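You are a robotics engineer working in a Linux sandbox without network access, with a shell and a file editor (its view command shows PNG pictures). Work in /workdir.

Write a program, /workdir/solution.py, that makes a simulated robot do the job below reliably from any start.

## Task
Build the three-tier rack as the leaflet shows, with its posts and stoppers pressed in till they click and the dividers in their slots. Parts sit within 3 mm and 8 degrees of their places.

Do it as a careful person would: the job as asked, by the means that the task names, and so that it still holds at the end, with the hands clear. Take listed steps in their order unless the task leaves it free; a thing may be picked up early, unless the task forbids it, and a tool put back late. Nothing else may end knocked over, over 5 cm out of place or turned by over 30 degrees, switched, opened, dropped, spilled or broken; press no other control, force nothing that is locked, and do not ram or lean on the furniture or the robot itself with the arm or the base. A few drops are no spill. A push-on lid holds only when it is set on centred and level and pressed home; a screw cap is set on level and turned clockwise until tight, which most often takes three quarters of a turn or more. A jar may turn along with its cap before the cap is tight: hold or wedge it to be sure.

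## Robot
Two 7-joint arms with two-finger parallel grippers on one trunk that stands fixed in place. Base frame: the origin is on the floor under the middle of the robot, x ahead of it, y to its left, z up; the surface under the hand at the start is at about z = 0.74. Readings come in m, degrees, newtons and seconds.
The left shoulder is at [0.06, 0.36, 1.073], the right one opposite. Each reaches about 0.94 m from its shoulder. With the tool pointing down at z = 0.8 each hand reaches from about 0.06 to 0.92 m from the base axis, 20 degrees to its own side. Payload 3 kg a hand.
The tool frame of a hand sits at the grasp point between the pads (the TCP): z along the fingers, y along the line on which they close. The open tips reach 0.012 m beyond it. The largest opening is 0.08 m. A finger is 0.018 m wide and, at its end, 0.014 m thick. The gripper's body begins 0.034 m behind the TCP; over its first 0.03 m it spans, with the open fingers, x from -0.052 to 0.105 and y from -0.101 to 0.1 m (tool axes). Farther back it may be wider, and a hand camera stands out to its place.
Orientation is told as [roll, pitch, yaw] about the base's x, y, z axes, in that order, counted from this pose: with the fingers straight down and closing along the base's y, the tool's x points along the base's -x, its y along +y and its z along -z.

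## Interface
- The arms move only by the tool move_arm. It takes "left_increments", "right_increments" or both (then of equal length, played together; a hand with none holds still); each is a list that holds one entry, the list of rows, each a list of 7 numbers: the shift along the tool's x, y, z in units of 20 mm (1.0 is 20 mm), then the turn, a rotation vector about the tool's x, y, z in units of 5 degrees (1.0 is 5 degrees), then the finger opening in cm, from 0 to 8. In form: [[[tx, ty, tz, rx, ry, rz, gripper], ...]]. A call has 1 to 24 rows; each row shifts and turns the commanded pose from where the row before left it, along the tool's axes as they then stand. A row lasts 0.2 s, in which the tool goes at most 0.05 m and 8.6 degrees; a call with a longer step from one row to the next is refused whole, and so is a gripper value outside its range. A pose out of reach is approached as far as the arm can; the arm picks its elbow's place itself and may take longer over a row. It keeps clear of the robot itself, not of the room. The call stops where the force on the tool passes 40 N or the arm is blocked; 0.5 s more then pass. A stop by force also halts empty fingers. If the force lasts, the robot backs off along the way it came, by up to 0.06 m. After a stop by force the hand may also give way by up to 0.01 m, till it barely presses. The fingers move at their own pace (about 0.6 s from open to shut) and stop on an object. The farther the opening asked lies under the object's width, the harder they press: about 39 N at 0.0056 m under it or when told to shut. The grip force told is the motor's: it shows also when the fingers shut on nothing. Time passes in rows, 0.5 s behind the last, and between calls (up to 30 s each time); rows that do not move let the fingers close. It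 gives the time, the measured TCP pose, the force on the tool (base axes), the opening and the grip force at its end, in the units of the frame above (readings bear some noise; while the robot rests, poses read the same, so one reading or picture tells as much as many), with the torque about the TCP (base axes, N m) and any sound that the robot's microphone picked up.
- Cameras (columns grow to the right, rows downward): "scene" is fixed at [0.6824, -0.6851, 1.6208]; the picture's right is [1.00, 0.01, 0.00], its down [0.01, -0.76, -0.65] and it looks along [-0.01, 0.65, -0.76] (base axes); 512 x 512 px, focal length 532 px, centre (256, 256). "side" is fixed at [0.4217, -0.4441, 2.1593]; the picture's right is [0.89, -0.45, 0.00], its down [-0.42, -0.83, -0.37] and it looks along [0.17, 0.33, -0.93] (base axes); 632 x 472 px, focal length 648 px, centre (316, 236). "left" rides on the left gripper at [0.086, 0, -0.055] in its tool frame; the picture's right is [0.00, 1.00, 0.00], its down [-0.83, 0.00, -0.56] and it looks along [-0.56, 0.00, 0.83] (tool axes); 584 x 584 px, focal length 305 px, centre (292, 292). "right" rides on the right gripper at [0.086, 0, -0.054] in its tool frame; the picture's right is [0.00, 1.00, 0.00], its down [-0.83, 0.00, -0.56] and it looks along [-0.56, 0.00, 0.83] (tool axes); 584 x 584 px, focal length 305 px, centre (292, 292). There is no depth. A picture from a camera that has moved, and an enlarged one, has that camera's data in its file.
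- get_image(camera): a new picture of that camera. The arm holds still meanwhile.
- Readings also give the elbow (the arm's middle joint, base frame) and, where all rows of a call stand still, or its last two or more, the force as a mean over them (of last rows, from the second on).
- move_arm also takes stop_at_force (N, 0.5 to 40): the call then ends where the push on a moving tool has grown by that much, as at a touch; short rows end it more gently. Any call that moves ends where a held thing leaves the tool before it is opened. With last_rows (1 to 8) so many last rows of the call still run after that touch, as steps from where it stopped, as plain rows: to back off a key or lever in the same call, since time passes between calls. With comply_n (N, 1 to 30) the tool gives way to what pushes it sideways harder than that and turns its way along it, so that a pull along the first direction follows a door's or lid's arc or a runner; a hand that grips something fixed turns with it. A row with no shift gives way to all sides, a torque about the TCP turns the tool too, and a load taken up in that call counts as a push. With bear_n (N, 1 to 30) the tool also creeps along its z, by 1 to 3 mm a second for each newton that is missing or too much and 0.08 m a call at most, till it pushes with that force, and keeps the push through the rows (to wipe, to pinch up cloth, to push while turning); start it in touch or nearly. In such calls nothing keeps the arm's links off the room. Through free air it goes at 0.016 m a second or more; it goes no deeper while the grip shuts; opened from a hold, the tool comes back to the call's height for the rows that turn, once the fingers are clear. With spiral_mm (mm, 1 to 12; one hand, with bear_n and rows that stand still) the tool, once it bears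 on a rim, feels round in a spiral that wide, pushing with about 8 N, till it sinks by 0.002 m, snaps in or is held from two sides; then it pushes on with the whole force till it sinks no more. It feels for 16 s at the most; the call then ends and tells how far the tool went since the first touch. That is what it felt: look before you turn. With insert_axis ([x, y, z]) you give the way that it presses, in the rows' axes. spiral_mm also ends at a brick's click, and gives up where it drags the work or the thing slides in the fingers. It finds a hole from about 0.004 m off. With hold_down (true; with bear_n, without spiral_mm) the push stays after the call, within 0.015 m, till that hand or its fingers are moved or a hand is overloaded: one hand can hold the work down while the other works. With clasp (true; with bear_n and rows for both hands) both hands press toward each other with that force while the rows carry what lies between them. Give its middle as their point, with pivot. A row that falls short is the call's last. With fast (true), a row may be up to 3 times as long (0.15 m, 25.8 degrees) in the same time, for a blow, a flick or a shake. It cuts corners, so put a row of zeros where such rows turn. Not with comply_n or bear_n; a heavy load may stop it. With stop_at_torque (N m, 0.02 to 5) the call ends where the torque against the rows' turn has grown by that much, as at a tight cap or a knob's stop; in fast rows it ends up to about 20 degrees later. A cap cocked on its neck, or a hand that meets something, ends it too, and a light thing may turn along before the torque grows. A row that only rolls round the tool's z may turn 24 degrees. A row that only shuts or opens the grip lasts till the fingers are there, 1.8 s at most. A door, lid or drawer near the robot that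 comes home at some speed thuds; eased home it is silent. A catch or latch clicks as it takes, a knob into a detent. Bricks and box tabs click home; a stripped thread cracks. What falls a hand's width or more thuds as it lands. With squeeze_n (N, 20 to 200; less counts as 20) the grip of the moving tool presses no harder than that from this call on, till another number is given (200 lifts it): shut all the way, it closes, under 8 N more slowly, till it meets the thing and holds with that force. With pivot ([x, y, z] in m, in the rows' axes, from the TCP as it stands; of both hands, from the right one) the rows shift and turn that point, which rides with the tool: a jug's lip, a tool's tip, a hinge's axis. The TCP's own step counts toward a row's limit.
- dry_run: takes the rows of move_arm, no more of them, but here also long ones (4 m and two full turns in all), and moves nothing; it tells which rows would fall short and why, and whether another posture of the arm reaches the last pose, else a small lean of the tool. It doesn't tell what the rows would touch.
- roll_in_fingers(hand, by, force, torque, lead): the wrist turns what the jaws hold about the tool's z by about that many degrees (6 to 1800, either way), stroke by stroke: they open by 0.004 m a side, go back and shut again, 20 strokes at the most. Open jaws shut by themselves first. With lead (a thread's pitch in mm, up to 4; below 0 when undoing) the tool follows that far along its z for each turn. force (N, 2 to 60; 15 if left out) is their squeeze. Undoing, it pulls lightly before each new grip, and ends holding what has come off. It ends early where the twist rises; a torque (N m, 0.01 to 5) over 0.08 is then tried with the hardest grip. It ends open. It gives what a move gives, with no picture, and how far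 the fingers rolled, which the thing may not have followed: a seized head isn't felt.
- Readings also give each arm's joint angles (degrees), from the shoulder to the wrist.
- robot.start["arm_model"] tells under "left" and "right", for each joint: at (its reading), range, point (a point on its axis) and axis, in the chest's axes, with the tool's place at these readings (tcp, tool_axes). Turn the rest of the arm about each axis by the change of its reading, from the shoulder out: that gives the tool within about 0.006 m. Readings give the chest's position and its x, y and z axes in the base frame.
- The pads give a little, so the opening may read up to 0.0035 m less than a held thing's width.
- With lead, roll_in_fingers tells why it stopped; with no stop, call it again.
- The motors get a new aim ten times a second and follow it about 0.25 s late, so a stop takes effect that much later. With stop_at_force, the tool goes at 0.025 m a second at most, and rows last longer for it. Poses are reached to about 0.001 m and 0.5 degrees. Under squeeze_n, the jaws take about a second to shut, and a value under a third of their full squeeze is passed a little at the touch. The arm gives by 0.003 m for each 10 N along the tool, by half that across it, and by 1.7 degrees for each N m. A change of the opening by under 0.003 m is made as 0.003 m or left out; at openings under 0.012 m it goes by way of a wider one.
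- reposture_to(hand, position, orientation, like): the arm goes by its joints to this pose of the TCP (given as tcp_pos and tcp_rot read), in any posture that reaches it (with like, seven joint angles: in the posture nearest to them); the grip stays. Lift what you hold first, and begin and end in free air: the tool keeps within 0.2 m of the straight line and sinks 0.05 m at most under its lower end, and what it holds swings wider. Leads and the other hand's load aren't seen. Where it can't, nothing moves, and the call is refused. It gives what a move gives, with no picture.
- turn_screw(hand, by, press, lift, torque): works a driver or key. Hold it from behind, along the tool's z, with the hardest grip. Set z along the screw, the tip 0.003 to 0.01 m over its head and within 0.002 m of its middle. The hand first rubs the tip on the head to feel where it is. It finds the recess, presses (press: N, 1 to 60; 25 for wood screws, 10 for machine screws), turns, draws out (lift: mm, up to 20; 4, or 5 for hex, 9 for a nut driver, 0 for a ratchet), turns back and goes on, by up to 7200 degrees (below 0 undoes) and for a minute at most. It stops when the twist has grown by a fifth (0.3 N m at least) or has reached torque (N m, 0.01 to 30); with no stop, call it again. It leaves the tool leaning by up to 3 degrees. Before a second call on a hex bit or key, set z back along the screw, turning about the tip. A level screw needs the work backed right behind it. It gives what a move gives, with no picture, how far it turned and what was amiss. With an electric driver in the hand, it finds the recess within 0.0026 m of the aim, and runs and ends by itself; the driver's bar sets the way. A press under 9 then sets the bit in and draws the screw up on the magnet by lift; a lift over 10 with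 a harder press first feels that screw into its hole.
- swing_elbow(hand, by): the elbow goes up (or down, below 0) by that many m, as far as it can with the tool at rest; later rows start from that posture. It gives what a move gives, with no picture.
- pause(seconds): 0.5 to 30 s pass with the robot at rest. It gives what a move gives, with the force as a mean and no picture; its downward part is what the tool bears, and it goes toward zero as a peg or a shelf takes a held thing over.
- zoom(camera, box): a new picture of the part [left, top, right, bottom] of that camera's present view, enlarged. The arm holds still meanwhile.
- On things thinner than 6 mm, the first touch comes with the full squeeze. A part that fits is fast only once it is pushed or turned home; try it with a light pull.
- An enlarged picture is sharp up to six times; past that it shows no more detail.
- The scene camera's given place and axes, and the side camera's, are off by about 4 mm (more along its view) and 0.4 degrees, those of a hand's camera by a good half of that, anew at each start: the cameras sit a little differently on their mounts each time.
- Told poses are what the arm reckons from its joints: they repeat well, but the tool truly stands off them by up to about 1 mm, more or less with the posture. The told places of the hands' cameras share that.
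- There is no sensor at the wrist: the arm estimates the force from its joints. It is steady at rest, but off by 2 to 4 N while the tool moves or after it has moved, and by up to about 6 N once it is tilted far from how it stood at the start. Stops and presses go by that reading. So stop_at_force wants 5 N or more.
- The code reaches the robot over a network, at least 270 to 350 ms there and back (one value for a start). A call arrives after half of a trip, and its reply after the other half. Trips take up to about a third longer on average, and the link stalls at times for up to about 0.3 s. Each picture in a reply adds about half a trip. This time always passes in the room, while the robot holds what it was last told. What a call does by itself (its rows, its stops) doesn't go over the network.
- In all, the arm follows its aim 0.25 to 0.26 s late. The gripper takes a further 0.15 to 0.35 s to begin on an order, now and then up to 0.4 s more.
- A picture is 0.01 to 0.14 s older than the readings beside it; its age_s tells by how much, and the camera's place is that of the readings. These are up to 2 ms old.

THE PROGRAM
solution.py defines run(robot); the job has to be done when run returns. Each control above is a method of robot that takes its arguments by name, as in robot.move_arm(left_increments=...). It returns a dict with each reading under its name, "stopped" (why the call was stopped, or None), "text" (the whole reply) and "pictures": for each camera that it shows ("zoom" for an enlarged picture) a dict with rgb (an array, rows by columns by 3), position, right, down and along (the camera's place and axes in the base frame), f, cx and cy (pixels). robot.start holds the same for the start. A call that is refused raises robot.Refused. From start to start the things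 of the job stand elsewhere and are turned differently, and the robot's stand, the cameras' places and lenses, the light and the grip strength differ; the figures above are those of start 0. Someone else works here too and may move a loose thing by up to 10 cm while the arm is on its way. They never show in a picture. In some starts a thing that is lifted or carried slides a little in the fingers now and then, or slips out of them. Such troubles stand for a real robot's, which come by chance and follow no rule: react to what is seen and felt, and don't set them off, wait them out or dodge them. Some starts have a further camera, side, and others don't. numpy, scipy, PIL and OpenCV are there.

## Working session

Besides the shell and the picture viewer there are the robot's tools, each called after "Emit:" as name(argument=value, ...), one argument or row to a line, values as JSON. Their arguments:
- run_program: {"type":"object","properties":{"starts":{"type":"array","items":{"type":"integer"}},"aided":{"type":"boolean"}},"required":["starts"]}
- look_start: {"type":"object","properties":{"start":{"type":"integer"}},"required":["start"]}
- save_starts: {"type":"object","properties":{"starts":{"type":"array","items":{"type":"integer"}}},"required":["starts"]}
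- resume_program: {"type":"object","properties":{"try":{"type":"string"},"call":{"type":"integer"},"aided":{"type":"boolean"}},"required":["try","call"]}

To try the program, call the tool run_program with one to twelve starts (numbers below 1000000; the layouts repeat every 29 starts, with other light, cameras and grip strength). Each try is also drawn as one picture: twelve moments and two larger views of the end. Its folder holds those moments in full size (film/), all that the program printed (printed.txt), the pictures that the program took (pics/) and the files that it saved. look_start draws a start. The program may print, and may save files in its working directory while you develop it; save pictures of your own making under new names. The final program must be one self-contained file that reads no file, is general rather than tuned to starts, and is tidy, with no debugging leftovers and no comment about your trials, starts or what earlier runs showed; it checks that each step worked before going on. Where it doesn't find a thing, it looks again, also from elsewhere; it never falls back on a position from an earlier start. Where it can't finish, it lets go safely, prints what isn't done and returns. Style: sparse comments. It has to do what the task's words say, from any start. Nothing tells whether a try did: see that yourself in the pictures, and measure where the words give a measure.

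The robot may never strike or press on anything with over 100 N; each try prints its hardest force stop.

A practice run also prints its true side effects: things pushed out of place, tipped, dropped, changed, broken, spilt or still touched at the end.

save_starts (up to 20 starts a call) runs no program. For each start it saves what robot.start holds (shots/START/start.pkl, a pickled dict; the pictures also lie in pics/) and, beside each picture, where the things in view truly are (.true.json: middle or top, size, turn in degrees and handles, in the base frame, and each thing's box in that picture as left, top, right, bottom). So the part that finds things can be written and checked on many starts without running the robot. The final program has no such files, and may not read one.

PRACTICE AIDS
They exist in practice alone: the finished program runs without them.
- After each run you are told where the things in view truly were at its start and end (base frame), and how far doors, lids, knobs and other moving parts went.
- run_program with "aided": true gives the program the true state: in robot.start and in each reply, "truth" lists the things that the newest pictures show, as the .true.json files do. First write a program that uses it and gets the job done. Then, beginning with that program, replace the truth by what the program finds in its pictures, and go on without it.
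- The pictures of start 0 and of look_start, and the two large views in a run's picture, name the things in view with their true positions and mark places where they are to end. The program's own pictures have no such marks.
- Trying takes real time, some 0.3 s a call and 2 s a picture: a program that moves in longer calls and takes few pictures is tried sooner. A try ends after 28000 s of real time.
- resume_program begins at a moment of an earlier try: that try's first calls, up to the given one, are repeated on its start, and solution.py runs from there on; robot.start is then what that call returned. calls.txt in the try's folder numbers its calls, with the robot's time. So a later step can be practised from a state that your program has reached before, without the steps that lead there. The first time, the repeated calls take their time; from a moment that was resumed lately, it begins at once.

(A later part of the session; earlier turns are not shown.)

Emit:
run_program(
  starts=[135,138,140,141,142,143,144,134,132,130],
)

```text
start 135: the program ran to its end; ended at 1934 s after 734 calls; force stops 0; side effects: rack stopper2 on the floor; picture: runs/028_start135/film.png
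truly, at the start (base frame, m): lavender rack tray middle [0.74, 0.04, 0.769], turned -120.0 degrees; pink rack tray middle [0.785, 0.326, 0.769], turned 80.0 degrees; teal rack tray middle [0.79, -0.265, 0.769], turned -90.0 degrees; yellow divider middle [0.627, -0.19, 0.769], turned -90.0 degrees; yellow divider middle [0.627, -0.242, 0.769], turned -90.0 degrees; yellow divider middle [0.627, -0.294, 0.769], turned -90.0 degrees; yellow divider middle [0.627, -0.346, 0.769], turned -90.0 degrees; white rack post middle [0.59, 0.355, 0.796], turned 180.0 degrees; white rack post middle [0.59, 0.303, 0.796], turned 180.0 degrees; white rack post middle [0.59, 0.251, 0.796], turned 180.0 degrees; white rack post middle [0.59, 0.199, 0.796], turned 180.0 degrees; white rack post middle [0.645, 0.355, 0.796], turned 180.0 degrees; white rack post middle [0.645, 0.303, 0.796], turned 180.0 degrees; white rack post middle [0.645, 0.251, 0.796], turned 180.0 degrees; white rack post middle [0.645, 0.199, 0.796], turned 180.0 degrees; white corner stopper middle [0.523, -0.097, 0.751], turned 178.0 degrees
truly, at the end (base frame, m): lavender rack tray middle [0.741, 0.041, 0.769], turned -120.0 degrees; pink rack tray middle [0.742, 0.041, 0.874], turned 60.0 degrees; teal rack tray middle [0.742, 0.041, 0.979], turned -120.0 degrees; yellow divider middle [0.757, 0.068, 0.773], turned -120.0 degrees; yellow divider middle [0.725, 0.014, 0.773], turned -120.0 degrees; yellow divider middle [0.758, 0.068, 0.983], turned 60.0 degrees; yellow divider middle [0.727, 0.015, 0.983], turned 60.0 degrees; white rack post middle [0.732, 0.161, 0.821], turned 178.0 degrees; white rack post middle [0.852, 0.091, 0.926], turned -76.0 degrees; white rack post middle [0.752, -0.08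, 0.926], turned -151.0 degrees; white rack post middle [0.751, -0.08, 0.821], turned 180.0 degrees; white rack post middle [0.851, 0.091, 0.821], turned 59.0 degrees; white rack post middle [0.632, -0.01, 0.821], turned -179.0 degrees; white rack post middle [0.733, 0.161, 0.926], turned 178.0 degrees; white rack post middle [0.632, -0.01, 0.926], turned 179.0 degrees; white corner stopper middle [0.733, 0.162, 1.002], turned -140.0 degrees
Trying again, as the white stopper is not where it was.
The rack is not finished, as a stopper is not to be found. Still missing: a stopper on the teal tray.

start 138: the program ran to its end; ended at 953 s after 448 calls; force stops 0; side effects: none; picture: runs/028_start138/film.png
truly, at the start (base frame, m): lavender rack tray middle [0.745, -0.15, 0.769], turned -90.0 degrees; pink rack tray middle [0.783, 0.115, 0.769], turned -90.0 degrees; teal rack tray middle [0.828, -0.475, 0.769], turned -172.0 degrees; yellow divider middle [0.627, -0.34, 0.769], turned -90.0 degrees; yellow divider middle [0.627, -0.392, 0.769], turned -90.0 degrees; yellow divider middle [0.627, -0.444, 0.769], turned -90.0 degrees; yellow divider middle [0.627, -0.496, 0.769], turned -90.0 degrees; white rack post middle [0.59, 0.205, 0.796], turned 180.0 degrees; white rack post middle [0.59, 0.153, 0.796], turned 180.0 degrees; white rack post middle [0.59, 0.101, 0.796], turned 180.0 degrees; white rack post middle [0.59, 0.049, 0.796], turned 180.0 degrees; white rack post middle [0.645, 0.205, 0.796], turned 180.0 degrees; white rack post middle [0.645, 0.153, 0.796], turned 180.0 degrees; white rack post middle [0.645, 0.101, 0.796], turned 180.0 degrees; white rack post middle [0.645, 0.049, 0.796], turned 180.0 degrees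; white corner stopper middle [0.894, -0.142, 0.75], turned -30.0 degrees
truly, at the end (base frame, m): lavender rack tray middle [0.747, -0.15, 0.769], turned -90.0 degrees; pink rack tray middle [0.747, -0.15, 0.874], turned -91.0 degrees; teal rack tray middle [0.747, -0.15, 0.979], turned -90.0 degrees; yellow divider middle [0.746, -0.181, 0.773], turned -90.0 degrees; yellow divider middle [0.746, -0.119, 0.773], turned -90.0 degrees; yellow divider middle [0.747, -0.181, 0.983], turned -90.0 degrees; yellow divider middle [0.747, -0.119, 0.983], turned -90.0 degrees; white rack post middle [0.678, -0.05, 0.821], turned 178.0 degrees; white rack post middle [0.677, -0.248, 0.926], turned -179.0 degrees; white rack post middle [0.816, -0.051, 0.821], turned 147.0 degrees; white rack post middle [0.815, -0.249, 0.821], turned 179.0 degrees; white rack post middle [0.679, -0.05, 0.926], turned 178.0 degrees; white rack post middle [0.817, -0.052, 0.926], turned 177.0 degrees; white rack post middle [0.815, -0.25, 0.926], turned 179.0 degrees; white rack post middle [0.677, -0.248, 0.821], turned -179.0 degrees; white corner stopper middle [0.679, -0.051, 1.002], turned 108.0 degrees
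The rack is built.

start 140: the program ran to its end; ended at 1300 s after 561 calls; force stops 0; side effects: rack stopper0 on the floor; picture: runs/028_start140/film.png
truly, at the start (base frame, m): lavender rack tray middle [0.732, -0.048, 0.769], turned -88.0 degrees; pink rack tray middle [0.795, 0.267, 0.769], turned 177.0 degrees; teal rack tray middle [0.785, -0.311, 0.769], turned -88.0 degrees; yellow divider middle [0.62, -0.241, 0.769], turned -88.0 degrees; yellow divider middle [0.621, -0.293, 0.769], turned -88.0 degrees; yellow divider middle [0.623, -0.345, 0.769], turned -88.0 degrees; yellow divider middle [0.624, -0.397, 0.769], turned -88.0 degrees; white rack post middle [0.567, 0.303, 0.796], turned -178.0 degrees; white rack post middle [0.569, 0.251, 0.796], turned -178.0 degrees; white rack post middle [0.57, 0.199, 0.796], turned -178.0 degrees; white rack post middle [0.572, 0.147, 0.796], turned -178.0 degrees; white rack post middle [0.622, 0.304, 0.796], turned -178.0 degrees; white rack post middle [0.624, 0.252, 0.796], turned -178.0 degrees; white rack post middle [0.625, 0.2, 0.796], turned -178.0 degrees; white rack post middle [0.627, 0.148, 0.796], turned -178.0 degrees; white corner stopper middle [0.544, -0.214, 0.76], turned -172.0 degrees
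truly, at the end (base frame, m): lavender rack tray middle [0.734, -0.048, 0.769], turned -88.0 degrees; pink rack tray middle [0.735, -0.047, 0.874], turned 92.0 degrees; teal rack tray middle [0.735, -0.047, 0.979], turned -88.0 degrees; yellow divider middle [0.735, -0.079, 0.773], turned -88.0 degrees; yellow divider middle [0.733, -0.017, 0.773], turned -88.0 degrees; yellow divider middle [0.736, -0.078, 0.983], turned -88.0 degrees; yellow divider middle [0.734, -0.015, 0.983], turned -88.0 degrees; white rack post middle [0.668, -0.149, 0.821], turned -133.0 degrees; white rack post middle [0.662, 0.049, 0.821], turned -177.0 degrees; white rack post middle [0.663, 0.05, 0.926], turned -177.0 degrees; white rack post middle [0.806, -0.145, 0.821], turned -176.0 degrees; white rack post middle [0.8, 0.053, 0.821], turned -163.0 degrees; white rack post middle [0.801, 0.053, 0.926], turned -148.0 degrees; white rack post middle [0.668, -0.148, 0.926], turned -160.0 degrees; white rack post middle [0.806, -0.144, 0.926], turned 171.0 degrees; white corner stopper middle [0.669, -0.148, 1.002], turned -140.0 degrees
Trying again, as the white stopper is not where it was.
Trying again, as no stopper can be brought to its place.
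Trying again, as no stopper can be brought to its place.
Trying again, as no stopper can be brought to its place.
Trying again, as no stopper can be brought to its place.
Trying again, as no stopper can be brought to its place.
Trying again, as no stopper can be brought to its place.
Trying again, as no stopper can be brought to its place.
Trying again, as no stopper can be brought to its place.
Trying again, as no stopper can be brought to its place.
The rack is not finished, as no stopper can be brought to its place. Still missing: a stopper on the teal tray.

start 141: the program ran to its end; ended at 985 s after 490 calls; force stops 0; side effects: none; picture: runs/028_start141/film.png
truly, at the start (base frame, m): lavender rack tray middle [0.734, -0.043, 0.769], turned -91.0 degrees; pink rack tray middle [0.793, 0.291, 0.769], turned 1.0 degrees; teal rack tray middle [0.774, -0.309, 0.769], turned -91.0 degrees; yellow divider middle [0.613, -0.231, 0.769], turned -91.0 degrees; yellow divider middle [0.612, -0.283, 0.769], turned -91.0 degrees; yellow divider middle [0.611, -0.335, 0.769], turned -91.0 degrees; yellow divider middle [0.61, -0.387, 0.769], turned -91.0 degrees; white rack post middle [0.585, 0.314, 0.796], turned 179.0 degrees; white rack post middle [0.584, 0.262, 0.796], turned 179.0 degrees; white rack post middle [0.583, 0.21, 0.796], turned 179.0 degrees; white rack post middle [0.582, 0.158, 0.796], turned 179.0 degrees; white rack post middle [0.64, 0.313, 0.796], turned 179.0 degrees; white rack post middle [0.639, 0.261, 0.796], turned 179.0 degrees; white rack post middle [0.638, 0.209, 0.796], turned 179.0 degrees; white rack post middle [0.637, 0.157, 0.796], turned 179.0 degrees; white corner stopper middle [0.543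, -0.189, 0.76], turned 75.0 degrees
truly, at the end (base frame, m): lavender rack tray middle [0.735, -0.043, 0.769], turned -91.0 degrees; pink rack tray middle [0.736, -0.043, 0.874], turned -91.0 degrees; teal rack tray middle [0.736, -0.043, 0.979], turned -91.0 degrees; yellow divider middle [0.734, -0.074, 0.773], turned -91.0 degrees; yellow divider middle [0.735, -0.012, 0.773], turned -91.0 degrees; yellow divider middle [0.736, -0.073, 0.983], turned -91.0 degrees; yellow divider middle [0.736, -0.012, 0.983], turned -91.0 degrees; white rack post middle [0.665, -0.141, 0.821], turned -164.0 degrees; white rack post middle [0.806, 0.055, 0.926], turned -132.0 degrees; white rack post middle [0.668, 0.057, 0.926], turned 179.0 degrees; white rack post middle [0.803, -0.143, 0.821], turned 180.0 degrees; white rack post middle [0.805, 0.055, 0.821], turned -153.0 degrees; white rack post middle [0.667, 0.057, 0.821], turned 179.0 degrees; white rack post middle [0.665, -0.141, 0.926], turned 177.0 degrees; white rack post middle [0.803, -0.143, 0.926], turned 164.0 degrees; white corner stopper middle [0.666, -0.141, 1.002], turned -170.0 degrees
Trying again, as the teal tray is not where it was.
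Trying again, as the white stopper does not click.
The rack is built.

start 142: the program ran to its end; ended at 885 s after 454 calls; force stops 0; side effects: none; picture: runs/028_start142/film.png
truly, at the start (base frame, m): lavender rack tray middle [0.748, -0.003, 0.769], turned 162.0 degrees; pink rack tray middle [0.768, 0.274, 0.769], turned -90.0 degrees; teal rack tray middle [0.775, -0.308, 0.769], turned 98.0 degrees; yellow divider middle [0.61, -0.18, 0.769], turned -90.0 degrees; yellow divider middle [0.61, -0.232, 0.769], turned -90.0 degrees; yellow divider middle [0.61, -0.284, 0.769], turned -90.0 degrees; yellow divider middle [0.609, -0.336, 0.769], turned -90.0 degrees; white rack post middle [0.575, 0.365, 0.796], turned 180.0 degrees; white rack post middle [0.575, 0.313, 0.796], turned 180.0 degrees; white rack post middle [0.575, 0.261, 0.796], turned 180.0 degrees; white rack post middle [0.575, 0.209, 0.796], turned 180.0 degrees; white rack post middle [0.63, 0.365, 0.796], turned 180.0 degrees; white rack post middle [0.63, 0.313, 0.796], turned 180.0 degrees; white rack post middle [0.63, 0.261, 0.796], turned 180.0 degrees; white rack post middle [0.63, 0.209, 0.796], turned 180.0 degrees; white corner stopper middle [0.574, 0.039, 0.767], turned 126.0 degrees
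truly, at the end (base frame, m): lavender rack tray middle [0.686, 0.01, 0.769], turned 90.0 degrees; pink rack tray middle [0.686, 0.01, 0.874], turned -91.0 degrees; teal rack tray middle [0.686, 0.01, 0.979], turned 89.0 degrees; yellow divider middle [0.686, -0.021, 0.773], turned -90.0 degrees; yellow divider middle [0.686, 0.041, 0.773], turned -91.0 degrees; yellow divider middle [0.687, -0.021, 0.983], turned -91.0 degrees; yellow divider middle [0.687, 0.041, 0.983], turned -91.0 degrees; white rack post middle [0.616, -0.089, 0.821], turned -179.0 degrees; white rack post middle [0.618, 0.109, 0.821], turned -180.0 degrees; white rack post middle [0.616, -0.088, 0.926], turned 178.0 degrees; white rack post middle [0.754, -0.09, 0.821], turned -179.0 degrees; white rack post middle [0.756, 0.108, 0.821], turned -177.0 degrees; white rack post middle [0.754, -0.09, 0.926], turned -90.0 degrees; white rack post middle [0.756, 0.108, 0.926], turned 179.0 degrees; white rack post middle [0.618, 0.11, 0.926], turned 176.0 degrees; white corner stopper middle [0.754, -0.089, 1.002], turned 156.0 degrees
The rack is built.

start 143: the program ran to its end; ended at 1123 s after 562 calls; force stops 0; side effects: none; picture: runs/028_start143/film.png
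truly, at the start (base frame, m): lavender rack tray middle [0.821, 0.002, 0.769], turned -18.0 degrees; pink rack tray middle [0.842, 0.272, 0.769], turned -93.0 degrees; teal rack tray middle [0.825, -0.258, 0.769], turned -93.0 degrees; yellow divider middle [0.665, -0.175, 0.769], turned -93.0 degrees; yellow divider middle [0.663, -0.227, 0.769], turned -93.0 degrees; yellow divider middle [0.66, -0.279, 0.769], turned -93.0 degrees; yellow divider middle [0.658, -0.331, 0.769], turned -93.0 degrees; white rack post middle [0.653, 0.371, 0.796], turned 177.0 degrees; white rack post middle [0.651, 0.319, 0.796], turned 177.0 degrees; white rack post middle [0.648, 0.267, 0.796], turned 177.0 degrees; white rack post middle [0.646, 0.215, 0.796], turned 177.0 degrees; white rack post middle [0.708, 0.368, 0.796], turned 177.0 degrees; white rack post middle [0.705, 0.316, 0.796], turned 177.0 degrees; white rack post middle [0.703, 0.265, 0.796], turned 177.0 degrees; white rack post middle [0.701, 0.213, 0.796], turned 177.0 degrees; white corner stopper middle [0.607, -0.093, 0.76], turned 97.0 degrees
truly, at the end (base frame, m): lavender rack tray middle [0.75, 0.01, 0.769], turned -92.0 degrees; pink rack tray middle [0.751, 0.01, 0.874], turned -92.0 degrees; teal rack tray middle [0.751, 0.01, 0.979], turned -92.0 degrees; yellow divider middle [0.749, -0.021, 0.773], turned -92.0 degrees; yellow divider middle [0.751, 0.04, 0.773], turned 88.0 degrees; yellow divider middle [0.75, -0.02, 0.983], turned 88.0 degrees; yellow divider middle [0.752, 0.042, 0.983], turned 88.0 degrees; white rack post middle [0.677, -0.087, 0.821], turned 173.0 degrees; white rack post middle [0.816, -0.092, 0.926], turned -170.0 degrees; white rack post middle [0.823, 0.106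, 0.926], turned -155.0 degrees; white rack post middle [0.815, -0.092, 0.821], turned 174.0 degrees; white rack post middle [0.823, 0.106, 0.821], turned 176.0 degrees; white rack post middle [0.685, 0.111, 0.821], turned 175.0 degrees; white rack post middle [0.678, -0.086, 0.926], turned 173.0 degrees; white rack post middle [0.685, 0.112, 0.926], turned 175.0 degrees; white corner stopper middle [0.817, -0.091, 1.002], turned -104.0 degrees
Trying again, as the yellow divider slipped out.
The rack is built.

start 144: the program ran to its end; ended at 1074 s after 522 calls; force stops 0; side effects: none; picture: runs/028_start144/film.png
truly, at the start (base frame, m): lavender rack tray middle [0.862, 0.063, 0.769], turned -39.0 degrees; pink rack tray middle [0.883, 0.333, 0.769], turned -92.0 degrees; teal rack tray middle [0.875, -0.197, 0.769], turned -92.0 degrees; yellow divider middle [0.714, -0.118, 0.769], turned -92.0 degrees; yellow divider middle [0.713, -0.17, 0.769], turned -92.0 degrees; yellow divider middle [0.711, -0.222, 0.769], turned -92.0 degrees; yellow divider middle [0.71, -0.274, 0.769], turned -92.0 degrees; white rack post middle [0.692, 0.428, 0.796], turned 178.0 degrees; white rack post middle [0.691, 0.376, 0.796], turned 178.0 degrees; white rack post middle [0.689, 0.324, 0.796], turned 178.0 degrees; white rack post middle [0.688, 0.272, 0.796], turned 178.0 degrees; white rack post middle [0.747, 0.426, 0.796], turned 178.0 degrees; white rack post middle [0.746, 0.374, 0.796], turned 178.0 degrees; white rack post middle [0.744, 0.322, 0.796], turned 178.0 degrees; white rack post middle [0.743, 0.27, 0.796], turned 178.0 degrees; white corner stopper middle [0.683, 0.202, 0.76], turned -19.0 degrees
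truly, at the end (base frame, m): lavender rack tray middle [0.798, 0.068, 0.769], turned -90.0 degrees; pink rack tray middle [0.798, 0.069, 0.874], turned -90.0 degrees; teal rack tray middle [0.797, 0.069, 0.979], turned -90.0 degrees; yellow divider middle [0.798, 0.037, 0.773], turned -90.0 degrees; yellow divider middle [0.798, 0.099, 0.773], turned -90.0 degrees; yellow divider middle [0.797, 0.039, 0.983], turned 90.0 degrees; yellow divider middle [0.797, 0.1, 0.983], turned 90.0 degrees; white rack post middle [0.867, -0.031, 0.821], turned -168.0 degrees; white rack post middle [0.73, 0.168, 0.821], turned 179.0 degrees; white rack post middle [0.866, -0.031, 0.926], turned -168.0 degrees; white rack post middle [0.728, -0.03, 0.926], turned 177.0 degrees; white rack post middle [0.868, 0.167, 0.821], turned 134.0 degrees; white rack post middle [0.729, -0.03, 0.821], turned 177.0 degrees; white rack post middle [0.867, 0.167, 0.926], turned -152.0 degrees; white rack post middle [0.729, 0.168, 0.926], turned 178.0 degrees; white corner stopper middle [0.865, -0.03, 1.002], turned -130.0 degrees
The rack is built.

start 134: the program ran to its end; ended at 1994 s after 784 calls; force stops 0; side effects: rack stopper0 on the floor; picture: runs/028_start134/film.png
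truly, at the start (base frame, m): lavender rack tray middle [0.813, -0.052, 0.769], turned 13.0 degrees; pink rack tray middle [0.837, 0.183, 0.769], turned -91.0 degrees; teal rack tray middle [0.837, -0.347, 0.769], turned -91.0 degrees; yellow divider middle [0.675, -0.269, 0.769], turned -91.0 degrees; yellow divider middle [0.674, -0.321, 0.769], turned -91.0 degrees; yellow divider middle [0.673, -0.373, 0.769], turned -91.0 degrees; yellow divider middle [0.673, -0.425, 0.769], turned -91.0 degrees; white rack post middle [0.646, 0.276, 0.796], turned 179.0 degrees; white rack post middle [0.645, 0.224, 0.796], turned 179.0 degrees; white rack post middle [0.644, 0.172, 0.796], turned 179.0 degrees; white rack post middle [0.643, 0.12, 0.796], turned 179.0 degrees; white rack post middle [0.701, 0.275, 0.796], turned 179.0 degrees; white rack post middle [0.7, 0.223, 0.796], turned 179.0 degrees; white rack post middle [0.699, 0.171, 0.796], turned 179.0 degrees; white rack post middle [0.698, 0.119, 0.796], turned 179.0 degrees; white corner stopper middle [0.581, -0.132, 0.75], turned -173.0 degrees
truly, at the end (base frame, m): lavender rack tray middle [0.753, -0.08, 0.769], turned 89.0 degrees; pink rack tray middle [0.753, -0.079, 0.874], turned -91.0 degrees; teal rack tray middle [0.753, -0.078, 0.979], turned -91.0 degrees; yellow divider middle [0.753, -0.11, 0.773], turned -91.0 degrees; yellow divider middle [0.753, -0.049, 0.773], turned -91.0 degrees; yellow divider middle [0.752, -0.109, 0.983], turned -91.0 degrees; yellow divider middle [0.752, -0.047, 0.983], turned -91.0 degrees; white rack post middle [0.823, 0.019, 0.821], turned 121.0 degrees; white rack post middle [0.685, 0.02, 0.821], turned -180.0 degrees; white rack post middle [0.683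, -0.177, 0.926], turned -166.0 degrees; white rack post middle [0.821, -0.179, 0.821], turned 177.0 degrees; white rack post middle [0.683, -0.178, 0.821], turned 179.0 degrees; white rack post middle [0.823, 0.019, 0.926], turned -76.0 degrees; white rack post middle [0.685, 0.021, 0.926], turned 178.0 degrees; white rack post middle [0.821, -0.179, 0.926], turned 180.0 degrees; white corner stopper middle [0.728, -0.272, 0.011], turned -114.0 degrees
Trying again, as the fingers missed the white stopper.
Trying again, as the white stopper is not where it was.
The rack is not finished, as a stopper is not to be found. Still missing: a stopper on the teal tray.

start 132: the program ran to its end; ended at 1015 s after 479 calls; force stops 0; side effects: none; picture: runs/028_start132/film.png
truly, at the start (base frame, m): lavender rack tray middle [0.747, -0.047, 0.769], turned -89.0 degrees; pink rack tray middle [0.789, 0.228, 0.769], turned 89.0 degrees; teal rack tray middle [0.801, -0.325, 0.769], turned 85.0 degrees; yellow divider middle [0.632, -0.239, 0.769], turned -89.0 degrees; yellow divider middle [0.632, -0.291, 0.769], turned -89.0 degrees; yellow divider middle [0.633, -0.343, 0.769], turned -89.0 degrees; yellow divider middle [0.634, -0.395, 0.769], turned -89.0 degrees; white rack post middle [0.587, 0.306, 0.796], turned -179.0 degrees; white rack post middle [0.588, 0.254, 0.796], turned -179.0 degrees; white rack post middle [0.589, 0.202, 0.796], turned -179.0 degrees; white rack post middle [0.589, 0.15, 0.796], turned -179.0 degrees; white rack post middle [0.642, 0.306, 0.796], turned -179.0 degrees; white rack post middle [0.643, 0.254, 0.796], turned -179.0 degrees; white rack post middle [0.644, 0.202, 0.796], turned -179.0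 degrees; white rack post middle [0.644, 0.15, 0.796], turned -179.0 degrees; white corner stopper middle [0.549, 0.038, 0.753], turned 155.0 degrees
truly, at the end (base frame, m): lavender rack tray middle [0.748, -0.046, 0.769], turned -90.0 degrees; pink rack tray middle [0.748, -0.046, 0.874], turned 90.0 degrees; teal rack tray middle [0.748, -0.047, 0.979], turned 90.0 degrees; yellow divider middle [0.748, -0.077, 0.773], turned -90.0 degrees; yellow divider middle [0.748, -0.015, 0.773], turned -90.0 degrees; yellow divider middle [0.749, -0.077, 0.983], turned -89.0 degrees; yellow divider middle [0.748, -0.015, 0.983], turned 90.0 degrees; white rack post middle [0.679, -0.145, 0.821], turned -163.0 degrees; white rack post middle [0.679, 0.053, 0.821], turned -178.0 degrees; white rack post middle [0.679, -0.146, 0.926], turned -161.0 degrees; white rack post middle [0.817, -0.145, 0.821], turned -179.0 degrees; white rack post middle [0.817, 0.053, 0.821], turned -150.0 degrees; white rack post middle [0.816, 0.053, 0.926], turned -73.0 degrees; white rack post middle [0.678, 0.052, 0.926], turned -179.0 degrees; white rack post middle [0.817, -0.145, 0.926], turned 152.0 degrees; white corner stopper middle [0.816, 0.053, 1.002], turned 102.0 degrees
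Trying again, as the white stopper is not where it was.
Trying again, as no stopper can be brought to its place.
Trying again, as no stopper can be brought to its place.
Trying again, as no stopper can be brought to its place.
Trying again, as no stopper can be brought to its place.
Trying again, as no stopper can be brought to its place.
Trying again, as no stopper can be brought to its place.
Trying again, as no stopper can be brought to its place.
Trying again, as no stopper can be brought to its place.
Trying again, as no stopper can be brought to its place.
The rack is not finished, as no stopper can be brought to its place. Still missing: a stopper on the teal tray.

start 130: the program ran to its end; ended at 918 s after 457 calls; force stops 0; side effects: none; picture: runs/028_start130/film.png
truly, at the start (base frame, m): lavender rack tray middle [0.768, -0.006, 0.769], turned -88.0 degrees; pink rack tray middle [0.802, 0.254, 0.769], turned 99.0 degrees; teal rack tray middle [0.788, -0.307, 0.769], turned -91.0 degrees; yellow divider middle [0.626, -0.229, 0.769], turned -91.0 degrees; yellow divider middle [0.626, -0.281, 0.769], turned -91.0 degrees; yellow divider middle [0.625, -0.333, 0.769], turned -91.0 degrees; yellow divider middle [0.624, -0.385, 0.769], turned -91.0 degrees; white rack post middle [0.599, 0.317, 0.796], turned 179.0 degrees; white rack post middle [0.598, 0.265, 0.796], turned 179.0 degrees; white rack post middle [0.597, 0.213, 0.796], turned 179.0 degrees; white rack post middle [0.596, 0.161, 0.796], turned 179.0 degrees; white rack post middle [0.654, 0.316, 0.796], turned 179.0 degrees; white rack post middle [0.653, 0.264, 0.796], turned 179.0 degrees; white rack post middle [0.652, 0.212, 0.796], turned 179.0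 degrees; white rack post middle [0.651, 0.16, 0.796], turned 179.0 degrees; white corner stopper middle [0.634, -0.191, 0.76], turned -100.0 degrees
truly, at the end (base frame, m): lavender rack tray middle [0.771, -0.003, 0.769], turned -89.0 degrees; pink rack tray middle [0.771, -0.002, 0.874], turned 91.0 degrees; teal rack tray middle [0.772, -0.002, 0.979], turned -89.0 degrees; yellow divider middle [0.772, -0.034, 0.773], turned -89.0 degrees; yellow divider middle [0.77, 0.028, 0.773], turned 91.0 degrees; yellow divider middle [0.772, -0.033, 0.983], turned 91.0 degrees; yellow divider middle [0.771, 0.029, 0.983], turned 91.0 degrees; white rack post middle [0.704, -0.103, 0.821], turned -163.0 degrees; white rack post middle [0.7, 0.095, 0.821], turned 178.0 degrees; white rack post middle [0.704, -0.102, 0.926], turned -164.0 degrees; white rack post middle [0.842, -0.101, 0.821], turned -177.0 degrees; white rack post middle [0.838, 0.097, 0.821], turned -153.0 degrees; white rack post middle [0.839, 0.098, 0.926], turned -91.0 degrees; white rack post middle [0.701, 0.096, 0.926], turned -179.0 degrees; white rack post middle [0.842, -0.1, 0.926], turned -166.0 degrees; white corner stopper middle [0.704, -0.102, 1.002], turned -85.0 degrees
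The rack is built.
```

```bash
cd /workdir && ls && wc -l src/* && ls runs | tail -15
```

```text
bak
benches.pkl
build.sh
dev.py
e.py
jt.py
lib0.py
log.txt
mode.sh
mont.py
mv.sh
pics
probe1.py
probe2.py
probe3.py
probe4.py
probe5.py
runs
shots
solution.py
src
start0
sub.py
t1.py
t_a.py
t_col.py
t_dbg.py
t_dbg2.py
t_drag.py
t_faint.py
t_find.py
t_fit.py
t_fix.py
t_free.py
t_ik.py
t_leaf.py
t_map.py
t_miss.py
t_move.py
t_multi.py
t_plan.py
t_post.py
t_res.py
t_shape.py
t_slips.py
t_slot.py
t_stop.py
t_tilt.py
t_unused.py
t_why.py
t_z.py
tab.py
vis.py
   163 src/10_geometry.py
    68 src/15_dev.py
   274 src/20_vision.py
   406 src/30_bench.py
   323 src/40_arm.py
   290 src/50_planning.py
   805 src/60_job.py
  2329 total
024_start106
024_start107
025_start106
026_start106
027_start104
028_start130
028_start132
028_start134
028_start135
028_start138
028_start140
028_start141
028_start142
028_start143
028_start144
```

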